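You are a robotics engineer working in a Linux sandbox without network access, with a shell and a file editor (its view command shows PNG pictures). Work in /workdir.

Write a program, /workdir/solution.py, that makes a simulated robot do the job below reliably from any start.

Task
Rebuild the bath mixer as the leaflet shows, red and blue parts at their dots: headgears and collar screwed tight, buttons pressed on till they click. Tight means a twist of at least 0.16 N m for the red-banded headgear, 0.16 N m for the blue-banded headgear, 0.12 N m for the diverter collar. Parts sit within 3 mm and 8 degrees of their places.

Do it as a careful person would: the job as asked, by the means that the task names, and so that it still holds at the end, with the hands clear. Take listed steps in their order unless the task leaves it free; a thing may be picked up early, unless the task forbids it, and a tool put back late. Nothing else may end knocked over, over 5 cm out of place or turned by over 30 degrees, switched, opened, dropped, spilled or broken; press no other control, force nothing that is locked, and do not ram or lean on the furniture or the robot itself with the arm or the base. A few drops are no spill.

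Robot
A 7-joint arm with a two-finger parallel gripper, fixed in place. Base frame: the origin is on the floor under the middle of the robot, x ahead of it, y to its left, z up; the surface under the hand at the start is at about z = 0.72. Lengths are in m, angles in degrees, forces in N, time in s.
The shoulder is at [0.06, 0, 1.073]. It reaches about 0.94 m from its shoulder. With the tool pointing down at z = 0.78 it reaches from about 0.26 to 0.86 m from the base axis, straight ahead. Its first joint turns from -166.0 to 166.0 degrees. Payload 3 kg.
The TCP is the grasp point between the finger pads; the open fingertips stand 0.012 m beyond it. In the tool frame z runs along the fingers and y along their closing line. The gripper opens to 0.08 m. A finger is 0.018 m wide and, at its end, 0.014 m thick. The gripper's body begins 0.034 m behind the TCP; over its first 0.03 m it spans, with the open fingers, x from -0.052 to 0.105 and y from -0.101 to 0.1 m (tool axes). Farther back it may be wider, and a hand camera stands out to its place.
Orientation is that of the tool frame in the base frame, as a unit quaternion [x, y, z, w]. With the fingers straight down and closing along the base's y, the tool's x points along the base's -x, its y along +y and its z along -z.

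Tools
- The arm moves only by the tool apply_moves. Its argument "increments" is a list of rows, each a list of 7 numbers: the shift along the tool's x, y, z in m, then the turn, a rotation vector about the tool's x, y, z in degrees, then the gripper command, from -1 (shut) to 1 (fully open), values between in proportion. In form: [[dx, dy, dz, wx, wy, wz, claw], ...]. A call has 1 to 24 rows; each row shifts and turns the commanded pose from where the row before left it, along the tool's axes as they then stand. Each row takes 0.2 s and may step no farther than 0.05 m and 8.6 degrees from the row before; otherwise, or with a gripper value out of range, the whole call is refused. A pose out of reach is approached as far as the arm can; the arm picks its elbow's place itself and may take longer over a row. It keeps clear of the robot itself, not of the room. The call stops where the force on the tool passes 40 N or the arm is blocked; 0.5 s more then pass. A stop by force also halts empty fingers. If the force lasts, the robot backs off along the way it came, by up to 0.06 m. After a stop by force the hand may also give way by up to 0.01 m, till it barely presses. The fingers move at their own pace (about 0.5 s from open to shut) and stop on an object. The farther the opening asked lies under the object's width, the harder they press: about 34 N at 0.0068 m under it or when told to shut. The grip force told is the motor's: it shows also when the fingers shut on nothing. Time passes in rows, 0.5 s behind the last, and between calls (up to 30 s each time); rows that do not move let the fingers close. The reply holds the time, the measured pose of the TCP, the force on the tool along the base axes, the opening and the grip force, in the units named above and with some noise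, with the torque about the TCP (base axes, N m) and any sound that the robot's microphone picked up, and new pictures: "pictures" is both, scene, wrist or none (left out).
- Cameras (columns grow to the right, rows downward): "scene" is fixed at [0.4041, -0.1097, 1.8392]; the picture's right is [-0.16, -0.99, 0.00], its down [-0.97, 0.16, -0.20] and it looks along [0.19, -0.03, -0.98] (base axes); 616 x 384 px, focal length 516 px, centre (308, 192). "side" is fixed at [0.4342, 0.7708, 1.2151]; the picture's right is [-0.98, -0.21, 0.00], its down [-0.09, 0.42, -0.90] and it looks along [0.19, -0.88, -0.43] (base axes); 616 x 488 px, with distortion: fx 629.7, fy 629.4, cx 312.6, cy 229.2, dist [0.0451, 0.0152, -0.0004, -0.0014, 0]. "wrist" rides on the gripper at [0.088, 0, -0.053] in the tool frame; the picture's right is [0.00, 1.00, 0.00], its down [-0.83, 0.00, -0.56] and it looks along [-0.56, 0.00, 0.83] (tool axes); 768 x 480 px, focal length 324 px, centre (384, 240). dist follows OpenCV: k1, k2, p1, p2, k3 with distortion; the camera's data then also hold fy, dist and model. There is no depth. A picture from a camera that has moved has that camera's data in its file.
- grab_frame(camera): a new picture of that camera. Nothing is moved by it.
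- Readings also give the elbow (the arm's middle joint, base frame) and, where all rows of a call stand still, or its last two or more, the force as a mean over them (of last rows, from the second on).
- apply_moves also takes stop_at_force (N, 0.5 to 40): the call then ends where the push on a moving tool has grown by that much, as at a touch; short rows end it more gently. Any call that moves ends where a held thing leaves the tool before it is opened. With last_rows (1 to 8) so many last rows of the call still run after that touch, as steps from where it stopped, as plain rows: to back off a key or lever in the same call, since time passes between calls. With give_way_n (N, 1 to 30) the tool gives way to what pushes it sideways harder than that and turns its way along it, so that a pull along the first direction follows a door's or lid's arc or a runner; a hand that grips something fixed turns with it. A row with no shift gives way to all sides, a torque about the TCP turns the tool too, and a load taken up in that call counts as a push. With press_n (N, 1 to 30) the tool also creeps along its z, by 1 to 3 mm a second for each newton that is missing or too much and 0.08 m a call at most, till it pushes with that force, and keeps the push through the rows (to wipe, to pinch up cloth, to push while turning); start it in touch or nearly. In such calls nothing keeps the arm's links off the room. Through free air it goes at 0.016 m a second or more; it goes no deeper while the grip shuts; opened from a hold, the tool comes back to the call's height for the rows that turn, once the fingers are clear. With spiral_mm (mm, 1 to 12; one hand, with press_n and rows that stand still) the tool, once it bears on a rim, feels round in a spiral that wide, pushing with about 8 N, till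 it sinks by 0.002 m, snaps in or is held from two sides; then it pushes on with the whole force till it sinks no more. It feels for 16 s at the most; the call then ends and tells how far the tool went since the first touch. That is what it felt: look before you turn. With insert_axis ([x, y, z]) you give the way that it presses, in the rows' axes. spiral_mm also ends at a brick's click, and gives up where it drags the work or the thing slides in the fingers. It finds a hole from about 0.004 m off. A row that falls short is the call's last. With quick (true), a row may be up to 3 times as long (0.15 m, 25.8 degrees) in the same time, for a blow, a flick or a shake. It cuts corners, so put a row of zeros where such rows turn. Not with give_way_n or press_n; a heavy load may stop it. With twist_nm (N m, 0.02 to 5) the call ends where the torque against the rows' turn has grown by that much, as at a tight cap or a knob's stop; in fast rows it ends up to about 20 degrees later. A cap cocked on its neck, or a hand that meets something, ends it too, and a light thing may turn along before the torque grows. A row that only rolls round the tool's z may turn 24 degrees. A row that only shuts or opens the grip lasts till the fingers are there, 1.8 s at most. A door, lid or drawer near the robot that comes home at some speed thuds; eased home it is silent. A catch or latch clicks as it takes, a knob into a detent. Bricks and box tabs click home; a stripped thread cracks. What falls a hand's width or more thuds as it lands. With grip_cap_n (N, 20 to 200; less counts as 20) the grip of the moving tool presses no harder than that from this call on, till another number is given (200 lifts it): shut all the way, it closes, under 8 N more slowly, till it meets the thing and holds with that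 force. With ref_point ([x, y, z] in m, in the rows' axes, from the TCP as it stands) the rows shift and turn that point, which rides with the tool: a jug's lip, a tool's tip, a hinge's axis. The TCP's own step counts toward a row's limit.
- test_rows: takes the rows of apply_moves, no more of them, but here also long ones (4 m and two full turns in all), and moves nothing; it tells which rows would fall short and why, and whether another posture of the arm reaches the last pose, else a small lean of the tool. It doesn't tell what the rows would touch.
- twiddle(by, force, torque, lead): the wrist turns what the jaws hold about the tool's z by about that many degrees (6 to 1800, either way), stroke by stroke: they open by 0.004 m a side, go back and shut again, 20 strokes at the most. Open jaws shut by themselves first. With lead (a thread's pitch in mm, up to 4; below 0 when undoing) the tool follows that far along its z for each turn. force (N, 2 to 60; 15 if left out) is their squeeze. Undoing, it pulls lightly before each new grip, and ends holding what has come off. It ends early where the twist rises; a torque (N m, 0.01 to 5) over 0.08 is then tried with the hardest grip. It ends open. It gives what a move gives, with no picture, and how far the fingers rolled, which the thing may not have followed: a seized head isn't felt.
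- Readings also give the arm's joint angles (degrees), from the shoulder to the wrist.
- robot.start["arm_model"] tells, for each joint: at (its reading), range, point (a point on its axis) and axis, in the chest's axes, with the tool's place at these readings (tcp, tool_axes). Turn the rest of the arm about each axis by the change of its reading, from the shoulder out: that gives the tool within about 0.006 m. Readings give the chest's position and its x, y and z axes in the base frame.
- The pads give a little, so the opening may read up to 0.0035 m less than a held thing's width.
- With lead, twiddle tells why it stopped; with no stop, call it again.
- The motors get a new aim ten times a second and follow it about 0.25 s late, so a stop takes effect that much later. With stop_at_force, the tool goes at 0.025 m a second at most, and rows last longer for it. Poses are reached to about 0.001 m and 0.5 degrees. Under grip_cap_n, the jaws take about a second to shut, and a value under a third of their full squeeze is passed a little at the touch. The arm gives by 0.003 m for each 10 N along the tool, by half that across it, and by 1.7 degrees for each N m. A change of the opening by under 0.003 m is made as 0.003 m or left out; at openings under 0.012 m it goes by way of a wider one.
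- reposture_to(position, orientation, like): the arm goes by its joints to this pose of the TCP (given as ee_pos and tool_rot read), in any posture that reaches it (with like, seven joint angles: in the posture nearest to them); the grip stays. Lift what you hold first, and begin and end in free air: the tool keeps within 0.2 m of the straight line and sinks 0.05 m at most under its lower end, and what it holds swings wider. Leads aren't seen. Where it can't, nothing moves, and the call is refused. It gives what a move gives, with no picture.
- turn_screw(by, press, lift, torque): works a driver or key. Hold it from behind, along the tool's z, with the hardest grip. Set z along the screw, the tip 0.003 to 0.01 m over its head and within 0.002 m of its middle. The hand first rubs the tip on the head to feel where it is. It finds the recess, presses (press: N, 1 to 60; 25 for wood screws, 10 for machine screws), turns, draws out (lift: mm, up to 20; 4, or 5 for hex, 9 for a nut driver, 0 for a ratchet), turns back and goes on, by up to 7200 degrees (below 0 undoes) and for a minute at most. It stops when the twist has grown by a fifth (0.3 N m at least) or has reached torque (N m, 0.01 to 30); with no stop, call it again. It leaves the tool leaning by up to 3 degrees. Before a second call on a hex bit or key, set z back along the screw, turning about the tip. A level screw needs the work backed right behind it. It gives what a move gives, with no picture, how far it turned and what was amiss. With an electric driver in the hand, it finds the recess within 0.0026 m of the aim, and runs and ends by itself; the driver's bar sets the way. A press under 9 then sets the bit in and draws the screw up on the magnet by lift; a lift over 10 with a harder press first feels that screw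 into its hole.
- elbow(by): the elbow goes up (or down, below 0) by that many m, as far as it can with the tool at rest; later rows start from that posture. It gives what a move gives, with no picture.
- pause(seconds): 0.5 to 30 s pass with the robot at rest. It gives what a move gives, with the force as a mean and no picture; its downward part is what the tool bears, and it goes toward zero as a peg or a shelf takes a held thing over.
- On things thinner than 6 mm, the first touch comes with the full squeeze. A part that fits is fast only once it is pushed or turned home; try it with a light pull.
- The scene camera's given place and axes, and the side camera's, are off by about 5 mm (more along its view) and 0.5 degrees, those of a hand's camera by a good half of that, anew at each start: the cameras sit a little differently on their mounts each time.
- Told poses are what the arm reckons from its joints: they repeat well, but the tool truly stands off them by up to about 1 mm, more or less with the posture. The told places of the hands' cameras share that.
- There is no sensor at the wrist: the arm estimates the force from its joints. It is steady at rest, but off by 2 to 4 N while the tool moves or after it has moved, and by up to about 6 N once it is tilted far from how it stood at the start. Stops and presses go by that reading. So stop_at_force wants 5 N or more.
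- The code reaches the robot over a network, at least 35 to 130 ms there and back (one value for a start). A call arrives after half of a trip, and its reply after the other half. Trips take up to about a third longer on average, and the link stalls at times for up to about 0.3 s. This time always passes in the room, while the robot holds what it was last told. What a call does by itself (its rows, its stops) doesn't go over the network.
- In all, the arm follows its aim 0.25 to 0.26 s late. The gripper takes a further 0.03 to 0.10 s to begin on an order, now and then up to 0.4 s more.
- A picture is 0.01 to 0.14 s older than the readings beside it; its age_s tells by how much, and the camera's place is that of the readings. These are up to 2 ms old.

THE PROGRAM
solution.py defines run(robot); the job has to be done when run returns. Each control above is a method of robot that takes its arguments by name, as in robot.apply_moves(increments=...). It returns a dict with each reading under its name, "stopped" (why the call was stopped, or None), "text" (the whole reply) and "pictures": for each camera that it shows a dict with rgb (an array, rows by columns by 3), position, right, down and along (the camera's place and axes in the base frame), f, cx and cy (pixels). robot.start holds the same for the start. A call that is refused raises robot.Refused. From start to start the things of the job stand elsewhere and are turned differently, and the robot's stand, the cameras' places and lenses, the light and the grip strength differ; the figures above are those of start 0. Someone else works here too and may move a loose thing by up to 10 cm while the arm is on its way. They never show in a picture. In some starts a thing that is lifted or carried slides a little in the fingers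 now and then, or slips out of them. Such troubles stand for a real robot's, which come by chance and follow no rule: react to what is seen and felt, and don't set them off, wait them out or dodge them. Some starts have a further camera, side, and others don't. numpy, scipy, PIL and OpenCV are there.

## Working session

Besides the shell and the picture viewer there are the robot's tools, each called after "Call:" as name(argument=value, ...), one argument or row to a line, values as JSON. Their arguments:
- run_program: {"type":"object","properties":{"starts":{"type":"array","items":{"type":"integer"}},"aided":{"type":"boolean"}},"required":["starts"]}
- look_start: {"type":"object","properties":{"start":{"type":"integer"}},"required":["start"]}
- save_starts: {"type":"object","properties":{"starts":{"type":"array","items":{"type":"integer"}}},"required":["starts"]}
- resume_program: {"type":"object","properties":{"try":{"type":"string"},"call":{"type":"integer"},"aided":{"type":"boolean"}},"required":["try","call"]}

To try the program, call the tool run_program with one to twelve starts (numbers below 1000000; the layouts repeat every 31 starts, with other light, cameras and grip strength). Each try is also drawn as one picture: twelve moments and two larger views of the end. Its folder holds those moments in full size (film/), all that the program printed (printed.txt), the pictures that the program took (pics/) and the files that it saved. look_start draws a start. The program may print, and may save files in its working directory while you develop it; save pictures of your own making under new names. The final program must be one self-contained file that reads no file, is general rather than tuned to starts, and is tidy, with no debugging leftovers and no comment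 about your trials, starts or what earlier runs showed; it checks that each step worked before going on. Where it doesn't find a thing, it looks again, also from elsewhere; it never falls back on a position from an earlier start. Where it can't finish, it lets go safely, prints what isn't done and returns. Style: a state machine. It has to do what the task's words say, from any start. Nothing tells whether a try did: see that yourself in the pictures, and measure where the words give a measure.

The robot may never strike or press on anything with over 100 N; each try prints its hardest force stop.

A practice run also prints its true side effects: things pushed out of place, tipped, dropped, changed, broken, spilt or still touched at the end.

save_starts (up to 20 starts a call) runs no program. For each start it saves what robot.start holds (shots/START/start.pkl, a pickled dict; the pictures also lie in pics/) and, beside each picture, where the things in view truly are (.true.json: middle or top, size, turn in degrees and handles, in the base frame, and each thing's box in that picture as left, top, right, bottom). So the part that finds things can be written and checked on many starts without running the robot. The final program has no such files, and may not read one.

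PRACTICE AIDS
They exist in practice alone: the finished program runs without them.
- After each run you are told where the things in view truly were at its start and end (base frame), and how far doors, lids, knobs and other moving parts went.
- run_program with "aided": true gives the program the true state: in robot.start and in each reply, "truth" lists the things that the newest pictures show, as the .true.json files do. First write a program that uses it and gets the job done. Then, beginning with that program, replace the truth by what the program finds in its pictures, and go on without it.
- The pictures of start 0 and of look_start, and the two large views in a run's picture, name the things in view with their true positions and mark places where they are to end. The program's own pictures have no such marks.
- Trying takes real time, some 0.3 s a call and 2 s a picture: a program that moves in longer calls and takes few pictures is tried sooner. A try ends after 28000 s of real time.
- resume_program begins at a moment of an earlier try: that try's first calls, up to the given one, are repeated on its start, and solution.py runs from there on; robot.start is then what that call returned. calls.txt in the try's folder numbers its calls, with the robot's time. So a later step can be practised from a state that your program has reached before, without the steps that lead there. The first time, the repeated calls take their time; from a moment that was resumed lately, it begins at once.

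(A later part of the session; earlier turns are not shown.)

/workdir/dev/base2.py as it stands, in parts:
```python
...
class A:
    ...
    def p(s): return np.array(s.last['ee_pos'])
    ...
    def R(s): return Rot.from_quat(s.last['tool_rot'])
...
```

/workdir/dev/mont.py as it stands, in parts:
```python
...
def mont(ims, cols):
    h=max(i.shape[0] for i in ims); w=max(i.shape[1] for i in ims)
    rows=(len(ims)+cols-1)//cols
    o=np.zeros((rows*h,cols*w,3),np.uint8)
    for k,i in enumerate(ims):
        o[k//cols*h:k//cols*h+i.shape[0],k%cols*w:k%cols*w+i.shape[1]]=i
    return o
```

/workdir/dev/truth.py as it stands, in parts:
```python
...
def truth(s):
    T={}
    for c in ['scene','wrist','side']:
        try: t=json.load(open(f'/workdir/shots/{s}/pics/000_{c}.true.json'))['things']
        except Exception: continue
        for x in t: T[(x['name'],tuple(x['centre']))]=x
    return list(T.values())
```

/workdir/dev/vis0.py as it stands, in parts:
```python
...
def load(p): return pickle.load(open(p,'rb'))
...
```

```bash
cd /workdir && ls && ls dev runs && cat dev/base2.py && cat dev/vis0.py
```

```text
dev
pics
runs
shots
solution.py
start0
tmp
dev:
ba.py
ba2.py
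base.py
base2.py
ex1.py
ex2.py
ex3.py
ex4.py
ex5.py
mont.py
parts.py
sh.py
truth.py
vis0.py

runs:
002_start1
004_start0
005_start0
006_start0
007_start0
008_start0
009_start0
010_start0
011_start0
012_start0
013_start0
014_start0
import numpy as np, cv2, pickle, json
from scipy.spatial.transform import Rotation as Rot
np.set_printoptions(suppress=True, precision=4, linewidth=200)
def down(yaw, tilt=0.0):
    return Rot.from_euler('z', yaw, degrees=True) * Rot.from_euler('y', 180 - tilt, degrees=True)
SKIP = ('time_s','ee_pos','tool_rot','wrist_force','torque','width','grip_force','stopped','text','pictures','truth','elbow','chest position','chest axes','joint angles',"joints allow a turn about the tool's z of",'mean force')
class A:
    def __init__(s, robot):
        s.r = robot; s.last = robot.start; s.claw = float(np.clip(s.last['width'] / 0.04 - 1, -1, 1)); s.sync(); s.n = 0
        if s.last['grip_force'] > 5: s.claw = -1.0
    def sync(s):
        s.cp = s.p; s.cR = s.R; s.k = 1
    @property
    def p(s): return np.array(s.last['ee_pos'])
    @property
    def R(s): return Rot.from_quat(s.last['tool_rot'])
    def log(s, tag=''):
        l = s.last
        e = (down(0).inv() * s.R)
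        print(tag, 't', l['time_s'], l['ee_pos'], np.round(e.as_euler('zyx', degrees=True), 1), 'F', l['wrist_force'], 'T', l['torque'], 'w', l['width'], 'g', l['grip_force'], l['stopped'] or '', {k: v for k, v in l.items() if k not in SKIP} or '')
    def do(s, rows, tag=None, **k):
        for i in range(0, len(rows), 24):
            s.last = s.r.apply_moves(increments=rows[i:i + 24], **k)
            for r in rows[i:i + 24]:
                s.cp = s.cp + s.cR.apply(r[:3]); s.cR = s.cR * Rot.from_rotvec(r[3:6], degrees=True)
            if s.last['stopped'] or 'press_n' in k or 'give_way_n' in k: s.sync(); break
        if tag: s.log(tag)
        return s.last
    def go(s, p, R=None, step=0.04, tag=None, free=True, **k):
        R = s.cR if R is None else R
        rv = (s.cR.inv() * R).as_rotvec(degrees=True); d = np.array(p) - s.cp
        n = max(1, int(np.ceil(np.linalg.norm(d) / step)), int(np.ceil(np.linalg.norm(rv) / 8)))
        rows = [[*map(float, (s.cR * Rot.from_rotvec(rv * i / n, degrees=True)).inv().apply(d / n)), *map(float, rv / n), s.claw] for i in range(n)]
        s.do(rows, tag, **k)
        if free and not k and s.k < 8:
            s.k += 1; s.cp = s.cp + (s.p - s.cp) / s.k
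            s.cR = s.cR * Rot.from_rotvec((s.cR.inv() * s.R).as_rotvec() / s.k)
        return s.last
    def still(s, n=2): return [[0, 0, 0, 0, 0, 0, s.claw]] * n
    def grip(s, w, n=3, tag='grip', **k):
        s.claw = float(np.clip(w / 0.04 - 1, -1, 1))
        return s.do(s.still(n), tag, **k)
    def shot(s, name, cams='wrist'):
        s.last = s.r.apply_moves(increments=s.still(1), pictures=cams)
        pic = s.last['pictures']['wrist']
        pickle.dump(dict(pic=pic, last={k: v for k, v in s.last.items() if k != 'pictures'}), open(f'{name}.pkl', 'wb'))
        return s.last
    def truth(s, *keys):
        for t in s.last.get('truth', []):
            if any(k in t['name'] for k in keys) and t['centre'][2] > 0.77: print('   TRUE', t['name'], t['centre'], t['yaw'], t['tilt'], t['foot_top_z'])
YAW = 9.9
NECK = np.array([0.696, -0.0785]); AX = np.array([-np.sin(0.1726), np.cos(0.1726)])
HOT = NECK + 0.09 * AX; COLD = NECK - 0.09 * AX
def pick(a, name, xy, tip, w, yaw=0, safe=0.89, **k):
    a.go([*a.cp[:2], safe]); a.grip(w + 0.02, tag=None)
    a.go([*xy, safe], down(yaw)); a.go([*xy, tip + 0.03], down(yaw)); a.go([*xy, tip + 0.012], down(yaw), step=0.005, tag=name + ' at')
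    a.grip(0, **k); a.shot(name + '_0')
    a.go([*xy, safe], step=0.02, tag='lifted'); a.shot(name + '_1')
def over(a, name, xy, z, yaw=YAW, safe=0.89):
    a.go([*xy, safe], down(yaw)); a.go([*xy, z + 0.01], down(yaw), step=0.02); a.go([*xy, z], down(yaw), step=0.005, tag='over'); a.shot(name + '_2')
def release(a, name, w, safe=0.89):
    a.shot(name + '_3'); a.grip(w); a.go([*a.cp[:2], a.cp[2] + 0.03], step=0.01); a.shot(name + '_4'); a.truth(name[:4]); a.go([*a.cp[:2], safe])
def creep(a, z1, step=0.0015, fmax=12):
    f0 = np.array(a.last['wrist_force'])
    while a.cp[2] > z1 + 1e-4:
        a.do([[0, 0, step, 0, 0, 0, a.claw]]); f = np.array(a.last['wrist_force']) - f0
        if a.p[2] - a.cp[2] > 0.001 or abs(f[:2]).max() > 3.5: print('   z %.4f' % a.cp[2], np.round((a.p - a.cp) * 1000, 1), np.round(f, 1), {k: v for k, v in a.last.items() if k not in SKIP} or '')
        if f[2] > fmax: break
def twiddle(a, **k):
    a.last = a.r.twiddle(**k); a.sync(); a.log('twiddle'); a.claw = a.last['width'] / 0.04 - 1
import pickle, glob, numpy as np, cv2, sys
from scipy.spatial.transform import Rotation as Rot
from scipy.optimize import least_squares
np.set_printoptions(suppress=True,precision=4,linewidth=160)
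def load(p): return pickle.load(open(p,'rb'))
class V:
    def __init__(s,pic):
        s.rgb=pic['rgb']; s.p0=np.array(pic['position'],float)
        s.R0=Rot.from_matrix(np.stack([pic['right'],pic['down'],pic['along']],1)).as_matrix()
        s.f=pic['f']; s.c=np.array([pic['cx'],pic['cy']])-0.5
        s.im=cv2.GaussianBlur(s.rgb.astype(np.float32),(0,0),0.7); s.fix(np.zeros(6))
    def fix(s,h,df=0):
        s.p=s.p0+s.R0@h[:3]; s.R=s.R0@Rot.from_rotvec(h[3:6]).as_matrix(); s.ff=s.f*(1+df)
    def proj(s,P):
        Q=(P-s.p)@s.R
        return Q[...,:2]/Q[...,2:]*s.ff+s.c
    def hit(s,uv,z):
        d=np.c_[(np.atleast_2d(uv)-s.c)/s.ff,np.ones(len(np.atleast_2d(uv)))]@s.R.T
        return s.p+d*((z-s.p[2])/d[:,2])[:,None]
    def edge(s,uv,n,reach):
        t=np.arange(-reach-1,reach+1.01,0.5)
        q=(uv[:,None]+n[:,None]*t[None,:,None]).astype(np.float32)
        pr=cv2.remap(s.im,q[...,0],q[...,1],cv2.INTER_CUBIC,borderMode=cv2.BORDER_REPLICATE)
        g=np.linalg.norm(pr[:,2:]-pr[:,:-2],axis=2); tt=t[1:-1]
        k=np.argmax(g[:,1:-1],1)+1; i=np.arange(len(g))
        a,b,c=g[i,k-1],g[i,k],g[i,k+1]
        off=tt[k]+0.25*(a-c)/np.minimum(a-2*b+c,-1e-6)
        ok=(b>=a)&(b>=c)&(b>8)&(uv[:,0]>4)&(uv[:,0]<s.rgb.shape[1]-4)&(uv[:,1]>4)&(uv[:,1]<s.rgb.shape[0]-4)
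        return off,ok,b
def circ(c,r,a): return np.array(c)+r*np.c_[np.cos(a),np.sin(a),0*a]
def overlay(v,circles,centre,size=0.035,k=None,out=500):
    uv=v.proj(np.array(centre)); h=size*v.ff/((np.array(centre)-v.p)@v.R[:,2]); k=out/2/h
    M=np.array([[-k,0,out/2+k*uv[0]],[0,-k,out/2+k*uv[1]]])
    im=cv2.warpAffine(v.rgb[:,:,::-1],M,(out,out),flags=cv2.INTER_CUBIC)
    for c,r in circles:
        q=v.proj(circ(c,r,np.linspace(0,2*np.pi,48,endpoint=False)))@M[:,:2].T+M[:,2]
        for x in q: cv2.circle(im,tuple(int(round(t*8)) for t in x),9,(255,0,255),-1,cv2.LINE_AA,3)
    return im
```

```bash
cd /workdir && cat dev/ba2.py dev/parts.py dev/truth.py dev/mont.py dev/sh.py; cat dev/ex*.py | head -300
```

```text
from vis0 import *
from mont import mont
names=sorted(glob.glob('runs/006_start0/[ghij]*.pkl'))
Vs=[V(load(n)['pic']) for n in names]
x0=np.load('tmp/x.npy')
# name, (along, back), z, r, arc centre relative to the camera direction (0 near,180 far), half arc
C=[('dot',[(0.09,-0.05),(-0.09,-0.05)],0.7503,0.009,0,180),
   ('flange',[(0.09,0),(-0.09,0)],0.7943,0.0224,0,180),
   ('lipout',[(0.09,0),(-0.09,0)],0.7985,0.0128,180,80),
   ('lipin',[(0.09,0),(-0.09,0)],0.7985,0.0108,0,70),
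   ('neckout',[(0,0)],0.8125,0.012,180,80),
   ('neckin',[(0,0)],0.8125,0.009,0,70)]
x=np.r_[0.0021,0.0063,-0.001,0.007,0,-0.005,0,0.696,-0.0786,0.1723,-0.047,np.ravel([(c[2],c[3]) for c in C])]
def circles(x):
    c,s=np.cos(x[9]),np.sin(x[9]); o=[]
    for i,k in enumerate(C):
        for al,bk in k[1]:
            if bk: bk=x[10]
            o.append((np.array([x[7]+c*bk-s*al,x[8]+s*bk+c*al,x[11+2*i]]),x[12+2*i],k))
    return o
def show(x):
    ims=[]
    for n,j in [('i00',0),('i01',0),('i12',1),('h0',2),('h2',2),('h4',2),('g0',0),('j0',2)]:
        v=Vs[[q[-7:-4].strip('/') for q in names].index(n)]; v.fix(x[:6],x[6])
        cs=circles(x)
        ims.append(overlay(v,[c[:2] for c in cs],cs[[2,3,8][j]][0],0.028,out=400))
    cv2.imwrite('tmp/m1.png',mont(ims,4))
for reach in ([] if len(sys.argv)>1 else [2,2,1.5,1.5]):
    M=[]
    for v in Vs:
        v.fix(x[:6],x[6])
        for j,(c,r,k) in enumerate(circles(x)):
            d=v.p-c
            if np.hypot(*d[:2])/d[2]>1.8: continue
            a=np.arctan2(d[1],d[0])+np.radians(k[4]+np.linspace(-k[5],k[5],30))
            uv=v.proj(circ(c,r,a)); t=v.proj(circ(c,r,a+0.01))-uv
            n=np.c_[-t[:,1],t[:,0]]/np.linalg.norm(t,axis=1)[:,None]
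            n*=np.sign(np.sum(n*(uv-v.proj(c)),1))[:,None]
            off,ok,g=v.edge(uv,n,reach)
            if ok.sum()>10: M.append((v,j,a[ok],(uv+n*off[:,None])[ok],n[ok]))
    def res(x,split=False):
        cs=circles(x); o=[]
        for v in Vs: v.fix(x[:6],x[6])
        for v,j,a,q,n in M: o.append(np.sum((v.proj(circ(*cs[j][:2],a))-q)*n,1))
        if split: return o
        return np.r_[np.concatenate(o),x[:3]/0.003*.5,x[3:6]/0.005*.5,x[6]*1e4]
    x=least_squares(res,x,loss='cauchy',f_scale=0.4,x_scale=0.001).x
    print(x[:3]*1000,np.degrees(x[3:6]),x[6:11],np.median(np.abs(res(x))))
for i,k in enumerate(C): print(k[0],x[11+2*i],x[12+2*i])
np.save('tmp/x2.npy',x)
show(x)
from vis0 import *
from mont import mont
x=np.load('tmp/x2.npy')
P=[(0.58,0.27),(0.58,0.15),(0.64,0.27),(0.716,0.138),(0.708,0.268),(0.714,0.198),(0.65,0.15),(0.716,-0.442)]
G=[[(0.724,0.0095),(0.731,0.0095),(0.751,0.0045)],
[(0.737,0.0175),(0.737,0.0135),(0.732,0.0175)],
[(0.731,0.0165),(0.743,0.014),(0.755,0.009),(0.784,0.0045)],
[(0.724,0.008),(0.743,0.008),(0.762,0.0055),(0.770,0.0055)],
[(0.740,0.010),(0.740,0.005),(0.732,0.0295)],
[(0.736,0.010),(0.724,0.010)],
[(0.724,0.022),(0.761,0.011),(0.761,0.005)],
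[(0.724,0.016),(0.738,0.013),(0.738,0.0065)]]
ims=[]
for i in range(8):
    v=V(load(f'runs/006_start0/f{i}1.pkl')['pic']); v.fix(x[:6])
    zs=[g[0] for g in G[i]]
    ims.append(overlay(v,[((*P[i],z+0.0003),r) for z,r in G[i]],(*P[i],(max(zs)+min(zs))/2),0.036 if i in(2,4,6) else 0.025,out=480))
cv2.imwrite('tmp/m1.png',np.vstack([cv2.resize(cv2.imread('tmp/m0.png')[400:],(1920,480)),mont(ims,4)]))
import json, numpy as np
def truth(s):
    T={}
    for c in ['scene','wrist','side']:
        try: t=json.load(open(f'/workdir/shots/{s}/pics/000_{c}.true.json'))['things']
        except Exception: continue
        for x in t: T[(x['name'],tuple(x['centre']))]=x
    return list(T.values())
import cv2, numpy as np, sys
def mont(ims, cols):
    h=max(i.shape[0] for i in ims); w=max(i.shape[1] for i in ims)
    rows=(len(ims)+cols-1)//cols
    o=np.zeros((rows*h,cols*w,3),np.uint8)
    for k,i in enumerate(ims):
        o[k//cols*h:k//cols*h+i.shape[0],k%cols*w:k%cols*w+i.shape[1]]=i
    return o
import sys,glob,pickle,os
from mont import *
d=sorted(glob.glob('runs/*_start*'))[-1] if sys.argv[1]=='-' else glob.glob(f'runs/{sys.argv[1]}_*')[0]
ims=[]
for pat in sys.argv[2:]:
    for n in sorted(glob.glob(f'{d}/{pat}.pkl')):
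        im=pickle.load(open(n,'rb'))['pic']['rgb'][::-1,::-1,::-1][40:340,240:540].copy()
        cv2.putText(im,os.path.basename(n)[:-4],(3,295),0,0.5,(0,255,255),1); ims.append(im)
cv2.imwrite('tmp/m1.png',mont(ims,5))
def run(robot):
    a = A(robot)
    print(robot.start['truth'])
    a.go([0.55, -0.1, 1.0], down(0))
    print(a.last['text'])
    r = a.snap('a0'); print(r.keys(), r['text'])
    a.go([0.74, -0.36, 0.98], down(-10, 10))
    a.snap('a1')
    a.go([0.80, -0.30, 0.93], down(-10, 15))
    a.snap('a2')
    a.go([0.78, -0.45, 0.93], down(-10, 15))
    a.snap('a3')
    a.go([0.76, -0.30, 0.86], down(-10, 15))
    a.snap('a4')
    a.go([0.76, -0.45, 0.86], down(-10, 15))
    a.snap('a5')
    a.go([0.66, -0.37, 0.90], down(0))
    a.snap('b0')
    a.go([0.66, -0.08, 0.90], down(0))
    a.snap('b1')
    a.go([0.66, 0.21, 0.90], down(0))
    a.snap('b2')
    a.go([0.70, 0.21, 0.83], down(0))
    a.snap('b3')
    a.go([0.62, 0.21, 0.83], down(0))
    a.snap('b4')
CAM = np.array([0.088, 0, -0.053]); LOOK = np.array([-0.5623, 0, 0.8269])
def view(a, name, target, dist, yaw, tilt, up=0.0):
    R = down(yaw, tilt)
    look = R.apply(Rot.from_euler('y', up, degrees=True).apply(LOOK))
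    p = np.array(target) - look * dist - R.apply(CAM)
    print(name, p)
    a.go(p, R); a.snap(name)
def run(robot):
    a = A(robot)
    a.go([0.55, -0.1, 1.0], down(0))
    # leaflet, top row
    for i, (x, y, z) in enumerate([(0.90, -0.33, 1.0), (0.88, -0.42, 1.0)]):
        a.go([x - 0.02, y, z], down(-10, 30)); a.snap(f'l{i}')
    a.go([0.82, -0.44, 0.88], down(-10, 25)); a.snap('l2')
    a.go([0.84, -0.30, 0.88], down(-10, 25)); a.snap('l3')
    a.go([0.62, -0.1, 0.95], down(0))
    y = np.radians(10)
    c = np.array([0.665, -0.084, 0.8]) + 0.035 * np.array([np.cos(y), np.sin(y), 0])
    ax = np.array([-np.sin(y), np.cos(y), 0])
    for i, k in enumerate([0.09, 0, -0.09]):
        a.go(c + k * ax + [0, 0, 0.05], down(10)); a.snap(f'c{i}')
    for i, k in enumerate([0.09, 0, -0.09]):
        a.go(c + k * ax + [0.03, 0, 0.10], down(10, -30)); a.snap(f'd{i}')
    a.go([0.55, -0.1, 0.95], down(0))
    # low views
    a.go([0.60, -0.09, 0.90], down(10, 35)); a.snap('e0')
    a.go([0.58, 0.21, 0.90], down(0, 35))
    a.go([0.58, 0.21, 0.84], down(0, 35)); a.snap('e1')
    a.go([0.68, 0.21, 0.86], down(0, 35)); a.snap('e2')
    a.go([0.68, 0.21, 0.9], down(0, 0))
    for i, (x, y, z) in enumerate([(0.58, 0.27, 0.775), (0.58, 0.15, 0.765), (0.64, 0.27, 0.805), (0.716, 0.138, 0.79), (0.708, 0.268, 0.77), (0.714, 0.198, 0.77), (0.65, 0.15, 0.79), (0.716, -0.442, 0.77)]):
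        a.go([x, y, 0.88], down(0)); a.go([x, y, z]); a.snap(f'f{i}'); a.go([x, y, 0.88])
def run(robot):
    a = A(robot)
    T = {t['name'] + ('L' if t['centre'][1] > -0.08 else 'R'): t for t in robot.start['truth']}
    a.go([0.55, -0.1, 1.0], down(0))
    y = np.radians(10)
    c = np.array([0.665, -0.084, 0.8]) + 0.035 * np.array([np.cos(y), np.sin(y), 0])
    ax = np.array([-np.sin(y), np.cos(y), 0])
    a.go(c + [0, 0, 0.08], down(10))
    for i in range(4): a.do([[0, 0, 0, 0, 0, 0, 1]])
    for i, yaw in enumerate([10, -35, -80, 55, 100]):
        a.shot(f'g{i}', c + [0, 0, 0.08], down(yaw))
    for i, yaw in enumerate([100, 55, 10, -35, -80]):
        a.shot(f'h{i}', c + [0, 0, 0.035], down(yaw))
    for j, k in enumerate([0.09, -0.09]):
        for i, yaw in enumerate([-50, 10, 70]):
            a.shot(f'i{j}{i}', c + k * ax + [0, 0, 0.035], down(yaw))
    a.shot('j0', c + [-0.05, 0, 0.13], down(10, -20))
    a.shot('j1', c + [-0.03, 0, 0.08], down(10, 15))
    a.shot('j2', [0.5, 0, 0.80], down(0))
    for i, w in enumerate([0.06, 0.04, 0.02, 0.0]):
        a.grip(w); a.shot(f'k{i}')
    a.grip(0.08)
    for i, (x, y, z) in enumerate([(0.58, 0.27, 0.775), (0.58, 0.15, 0.765), (0.64, 0.27, 0.805), (0.716, 0.138, 0.79), (0.708, 0.268, 0.77), (0.714, 0.198, 0.77), (0.65, 0.15, 0.79), (0.716, -0.442, 0.77)]):
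        a.go([x, y, 0.88], down(0))
        for j, yaw in enumerate([-45, 0, 45]):
            a.shot(f'f{i}{j}', [x, y, max(z, 0.80) + 0.01], down(yaw))
        a.go([x, y, 0.88], down(0))
def run(robot):
    a = A(robot)
    a.log = lambda tag='': None
    a.go([0.55, -0.1, 1.0], down(0))
    tgt = np.array([0.6995, -0.0779, 0.88])
    a.go(tgt, down(10))
    def pr(tag):
        print(tag, np.round((a.p - tgt) * 1000, 1), np.round((down(10).inv() * a.R).as_rotvec(degrees=True), 2), a.last['wrist_force'], a.last['time_s'])
    pr('arr')
    for ax in range(3):
        for sg in [1] * 5 + [-1] * 5:
            d = np.zeros(3); d[ax] = sg * 0.0003
            a.do([[*map(float, a.R.inv().apply(d)), 0, 0, 0, 1]]); pr(f'{ax} {sg}')
    for rep in range(3):
        a.go(tgt + [[0.05, 0.1, 0.03], [-0.05, -0.1, 0.05], [0, 0, 0.05]][rep], down(10 + 30 * rep))
        a.go(tgt, down(10)); pr('arr')
        for i in range(4):
            a.go(tgt, down(10)); pr('cor')
    a.go(tgt + [0, 0, -0.03], down(10), step=0.005); pr('dn')
    a.go(tgt + [0, 0, 0.0], down(10), step=0.005); pr('up')
    a.do([[0, 0, 0.005, 0, 0, 0, 1]] * 6, stop_at_force=6); pr('dnf')
    a.do([[0, 0, -0.005, 0, 0, 0, 1]] * 6); pr('up')
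    a.do([[0, 0, 0.001, 0, 0, 0, 1]] * 24); pr('dn')
    a.do([[0, 0, -0.001, 0, 0, 0, 1]] * 24); pr('up')
    print(robot.test_rows(increments=[[0.3, 0, 0, 0, 0, 0, 1], [-0.6, 0, 0, 0, 0, 0, 1]]))
def yawof(a, key):
    r = a.r.grab_frame(camera='wrist')
    return [(t['yaw'], t['foot_top_z'], t['centre']) for t in r['truth'] if key in t['name']]
def roll(a): return np.round((down(0).inv() * a.R).as_euler('zyx', degrees=True)[0], 1)
def rep(a, p, R, like=None):
    t0 = a.last['time_s']
    a.last = a.r.reposture_to(position=list(map(float, p)), orientation=list(map(float, R.as_quat())), like=like or a.last['joint angles']); a.cp = np.array(p, float); a.cR = R; a.k = 99
    print('rep', round(a.last['time_s'] - t0, 1), np.round((a.p - p) * 1000, 1), np.round((R.inv() * a.R).as_rotvec(degrees=True), 2), a.last['joint angles'], a.last['stopped'])
def run(robot):
    a = A(robot)
    for k in range(3):
        rep(a, [0.66 + 0.01 * k, 0.05 * k, 0.90], down(10 * k), like=[0, 30, 0, 100, 0, 45, 0] if k else None)
        e = []
        for i in range(10):
            a.go([0.62 + 0.01 * i, -0.3 + 0.6 * (i % 2), 0.88 + 0.003 * i], down(0)); e.append((a.p - a.cp) * 1000)
        print(np.round(np.mean(e[::2], 0), 2), np.round(np.mean(e[1::2], 0), 2), np.round(np.std(e, 0), 2), a.last['joint angles'])
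    rep(a, a.cp + [0, 0, 0.001], down(0))
    pick(a, 'head', (0.64, 0.27), 0.7395, 0.024, yaw=0)
    over(a, 'head', HOT + [0.002, 0.001], 0.818 + 0.0275, yaw=60)
    a.go([*a.cp[:2], 0.79 + 0.0275], step=0.003, stop_at_force=9, tag='in')
    a.do(a.still(1), 'spiral', press_n=8, spiral_mm=4)
    print(yawof(a, 'red-b'))
    a.grip(0.04, tag=None)
    rep(a, [*HOT, 0.8275], down(60)); a.go([*HOT, 0.8275], down(120))
    tot = 0
    for s in range(9):
        a.grip(0, n=1, tag=None); w = a.last['width']; r0 = roll(a); t0 = a.last['time_s']
        a.do([[0, 0, 0.0015 / 48, 0, 0, 7.5, a.claw]] * 24, twist_nm=0.15)
        d = (roll(a) - r0 + 20) % 360 - 20; tot += d
        print('stroke', w, round(tot), round(a.last['time_s'] - t0, 1), a.last['ee_pos'], a.last['wrist_force'], (a.last['stopped'] or '')[:200], yawof(a, 'red-b'))
        if a.last['stopped']: break
        a.grip(0.036, n=1, tag=None); a.do([[0, 0, 0, 0, 0, -22.5, a.claw]] * 8)
    for tw in [0.15, 0.2, 0.25, 0.3, 0.35]:
        r0 = roll(a); a.do([[0, 0, 0, 0, 0, 1, a.claw]] * 20, twist_nm=tw); print(tw, round(roll(a) - r0, 1), bool(a.last['stopped']), a.last['torque'], yawof(a, 'red-b'))
        a.grip(0.036, n=1, tag=None); a.grip(0, n=1, tag=None)
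    a.grip(0.04); a.go([*a.cp[:2], 0.9])
    rep(a, [0.539, -0.385, 0.88], down(90)); a.grip(0.025)
    a.go([0.539, -0.385, 0.741], step=0.01, stop_at_force=10, tag='rim'); a.grip(0); a.shot('tray_0')
    a.go([0.439, -0.385, 0.741], step=0.006, tag='pulled'); a.shot('tray_1'); a.grip(0.025); a.go([0.439, -0.385, 0.9])
```

View /workdir/start0/pics/000_scene.png

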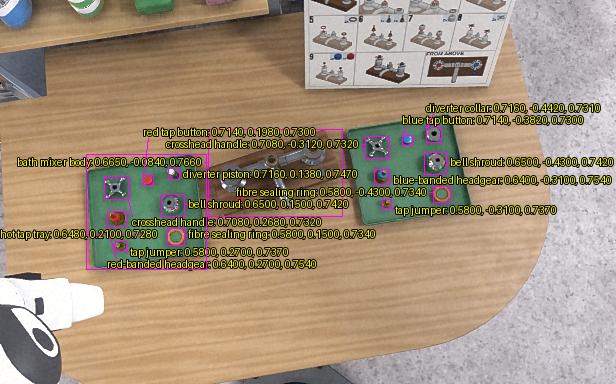

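```bash
cd /workdir && python3 -c "
import sys; sys.path.insert(0,'dev')
from truth import truth
for t in truth(0): print({k:v for k,v in t.items()})
" | cut -c1-420; ls runs/006_start0 | head -80; ls shots/0 shots/0/pics
```

```text
{'name': 'bath mixer body', 'centre': [0.665, -0.084, 0.766], 'size': [0.27, 0.151, 0.092], 'yaw': -80.0, 'tilt': 0, 'foot_top_z': [0.72, 0.812], 'box': [226, 201, 335, 317]}
{'name': 'tap jumper', 'centre': [0.58, 0.27, 0.737], 'size': [0.019, 0.019, 0.027], 'yaw': -90.0, 'tilt': 0, 'foot_top_z': [0.724, 0.751], 'box': [273, 412, 291, 441]}
{'name': 'fibre sealing ring', 'centre': [0.58, 0.15, 0.734], 'size': [0.035, 0.035, 0.005], 'yaw': -90.0, 'tilt': 0, 'foot_top_z': [0.732, 0.737], 'box': [293, 350, 322, 370]}
{'name': 'bell shroud', 'centre': [0.65, 0.15, 0.742], 'size': [0.044, 0.044, 0.037], 'yaw': -90.0, 'tilt': 0, 'foot_top_z': [0.724, 0.761], 'box': [236, 329, 271, 370]}
{'name': 'crosshead handle', 'centre': [0.708, 0.268, 0.732], 'size': [0.059, 0.059, 0.016], 'yaw': -45.0, 'tilt': 0, 'foot_top_z': [0.724, 0.74], 'box': [144, 392, 197, 430]}
{'name': 'tap jumper', 'centre': [0.58, -0.31, 0.737], 'size': [0.019, 0.019, 0.027], 'yaw': -90.0, 'tilt': 0, 'foot_top_z': [0.724, 0.751], 'box': [357, 204, 367, 220]}
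{'name': 'fibre sealing ring', 'centre': [0.58, -0.43, 0.734], 'size': [0.035, 0.035, 0.005], 'yaw': -90.0, 'tilt': 0, 'foot_top_z': [0.732, 0.737], 'box': [362, 186, 380, 194]}
{'name': 'bell shroud', 'centre': [0.65, -0.43, 0.742], 'size': [0.044, 0.044, 0.037], 'yaw': -90.0, 'tilt': 0, 'foot_top_z': [0.724, 0.761], 'box': [326, 173, 348, 196]}
{'name': 'crosshead handle', 'centre': [0.708, -0.312, 0.732], 'size': [0.059, 0.059, 0.016], 'yaw': -45.0, 'tilt': 0, 'foot_top_z': [0.724, 0.74], 'box': [287, 200, 310, 216]}
{'name': 'diverter piston', 'centre': [0.716, 0.138, 0.747], 'size': [0.016, 0.016, 0.046], 'yaw': -90.0, 'tilt': 0, 'foot_top_z': [0.724, 0.77], 'box': [200, 315, 213, 350]}
{'name': 'red-banded headgear', 'centre': [0.64, 0.27, 0.754], 'size': [0.033, 0.033, 0.06], 'yaw': -90.0, 'tilt': 0, 'foot_top_z': [0.724, 0.784], 'box': [213, 380, 244, 434]}
{'name': 'red tap button', 'centre': [0.714, 0.198, 0.73], 'size': [0.02, 0.02, 0.012], 'yaw': -90.0, 'tilt': 0, 'foot_top_z': [0.724, 0.736], 'box': [181, 364, 200, 381]}
{'name': 'blue-banded headgear', 'centre': [0.64, -0.31, 0.754], 'size': [0.033, 0.033, 0.06], 'yaw': -90.0, 'tilt': 0, 'foot_top_z': [0.724, 0.784], 'box': [322, 185, 340, 217]}
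{'name': 'blue tap button', 'centre': [0.714, -0.382, 0.73], 'size': [0.02, 0.02, 0.012], 'yaw': -90.0, 'tilt': 0, 'foot_top_z': [0.724, 0.736], 'box': [297, 191, 307, 199]}
{'name': 'diverter collar', 'centre': [0.716, -0.442, 0.731], 'size': [0.032, 0.032, 0.014], 'yaw': -90.0, 'tilt': 0, 'foot_top_z': [0.724, 0.738], 'box': [300, 179, 315, 190]}
{'name': 'hot tap tray', 'centre': [0.648, 0.21, 0.728], 'size': [0.24, 0.22, 0.016], 'yaw': -90.0, 'tilt': 0, 'foot_top_z': [0.72, 0.736], 'box': [103, 316, 348, 486]}
calls.txt
f00.pkl
f01.pkl
f02.pkl
f10.pkl
f11.pkl
f12.pkl
f20.pkl
f21.pkl
f22.pkl
f30.pkl
f31.pkl
f32.pkl
f40.pkl
f41.pkl
f42.pkl
f50.pkl
f51.pkl
f52.pkl
f60.pkl
f61.pkl
f62.pkl
f70.pkl
f71.pkl
f72.pkl
film
film.png
g0.pkl
g1.pkl
g2.pkl
g3.pkl
g4.pkl
h0.pkl
h1.pkl
h2.pkl
h3.pkl
h4.pkl
i00.pkl
i01.pkl
i02.pkl
i10.pkl
i11.pkl
i12.pkl
j0.pkl
j1.pkl
j2.pkl
k0.pkl
k1.pkl
k2.pkl
k3.pkl
pics
printed.txt
solution.py
shots/0:
pics
start.pkl

shots/0/pics:
000_scene.json
000_scene.png
000_scene.true.json
000_side.json
000_side.png
000_side.true.json
000_wrist.json
000_wrist.png
000_wrist.true.json
```

```bash
cd /workdir && python3 -c "
import sys; sys.path.insert(0,'dev')
from mont import *
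import pickle
ims=[pickle.load(open(f'runs/006_start0/{n}.pkl','rb'))['pic']['rgb'][::-1,::-1,::-1] for n in ['g0','f21','f41','i01']]
cv2.imwrite('tmp/m1.png',mont(ims,2))
"
```

```text
(no output)
```

View /workdir/tmp/m1.png

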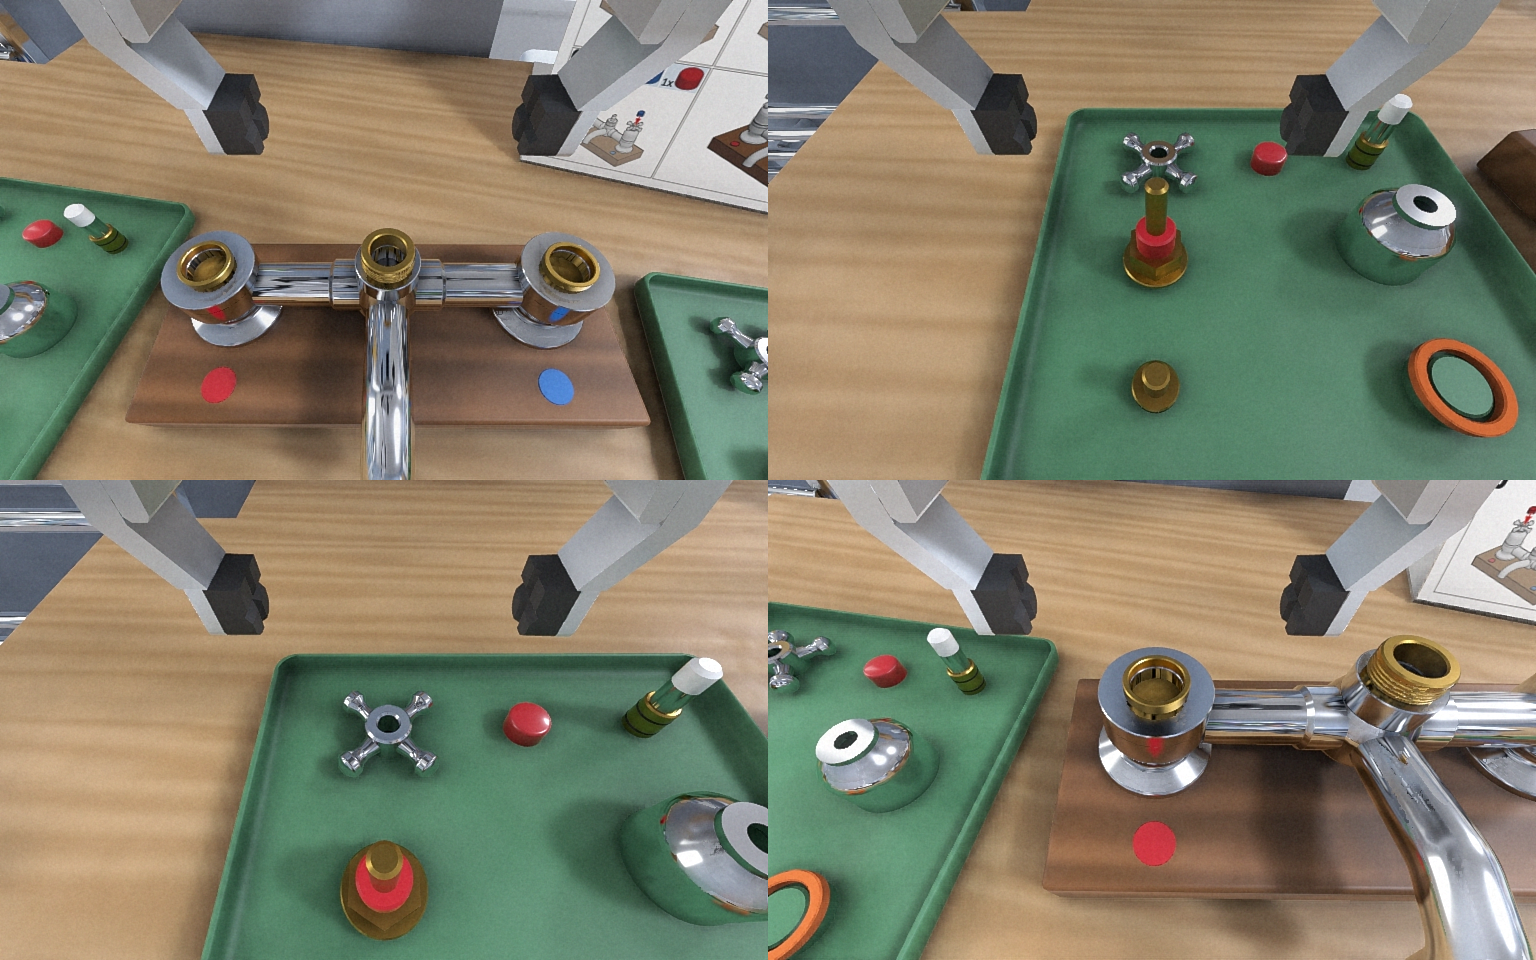

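```bash
cd /workdir && cat > dev/lay.py <<'E'
from truth import truth
import numpy as np, cv2
from mont import mont
ims=[]
for s in range(31):
    T=truth(s)
    im=np.full((330,300,3),255,np.uint8)
    f=lambda p:(int((0.75-p[1])*250),int((1.1-p[0])*250))
    cv2.circle(im,f((0.06,0)),int(0.79*250),(200,200,200),1)
    o=''
    for t in T:
        c=np.array(t['centre'][:2]); a=np.radians(t['yaw']); R=np.array([[np.cos(a),-np.sin(a)],[np.sin(a),np.cos(a)]])
        if t['size'][0]>0.1:
            P=c+(np.array([[1,1],[1,-1],[-1,-1],[-1,1]])*np.array(t['size'][:2])/2)@R.T
            cv2.polylines(im,[np.array([f(p) for p in P])],True,(0,120,0) if 'tray' in t['name'] else (0,0,0))
        else: cv2.circle(im,f(c),max(1,int(t['size'][0]*125)),(0,0,255) if 'headgear' in t['name'] else (255,0,0),1)
        if 'body' in t['name']:
            n=c+R@[0,0.0305]; o='%.3f'%max(np.linalg.norm(n+k*R@[0.09,0]-[0.06,0]) for k in(-1,1))
    cv2.putText(im,f'{s} {o}',(5,20),0,0.6,(0,0,0),1); ims.append(im[:230])
cv2.imwrite('tmp/m1.png',mont(ims,6))
print(set(t['name'] for s in range(31) for t in truth(s)))
E
python3 dev/lay.py
```

```text
{'fibre sealing ring', 'tap jumper', 'red-banded headgear', 'hot tap tray', 'diverter collar', 'blue tap button', 'diverter piston', 'red tap button', 'bell shroud', 'bath mixer body', 'crosshead handle', 'blue-banded headgear', 'cold tap tray'}
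```

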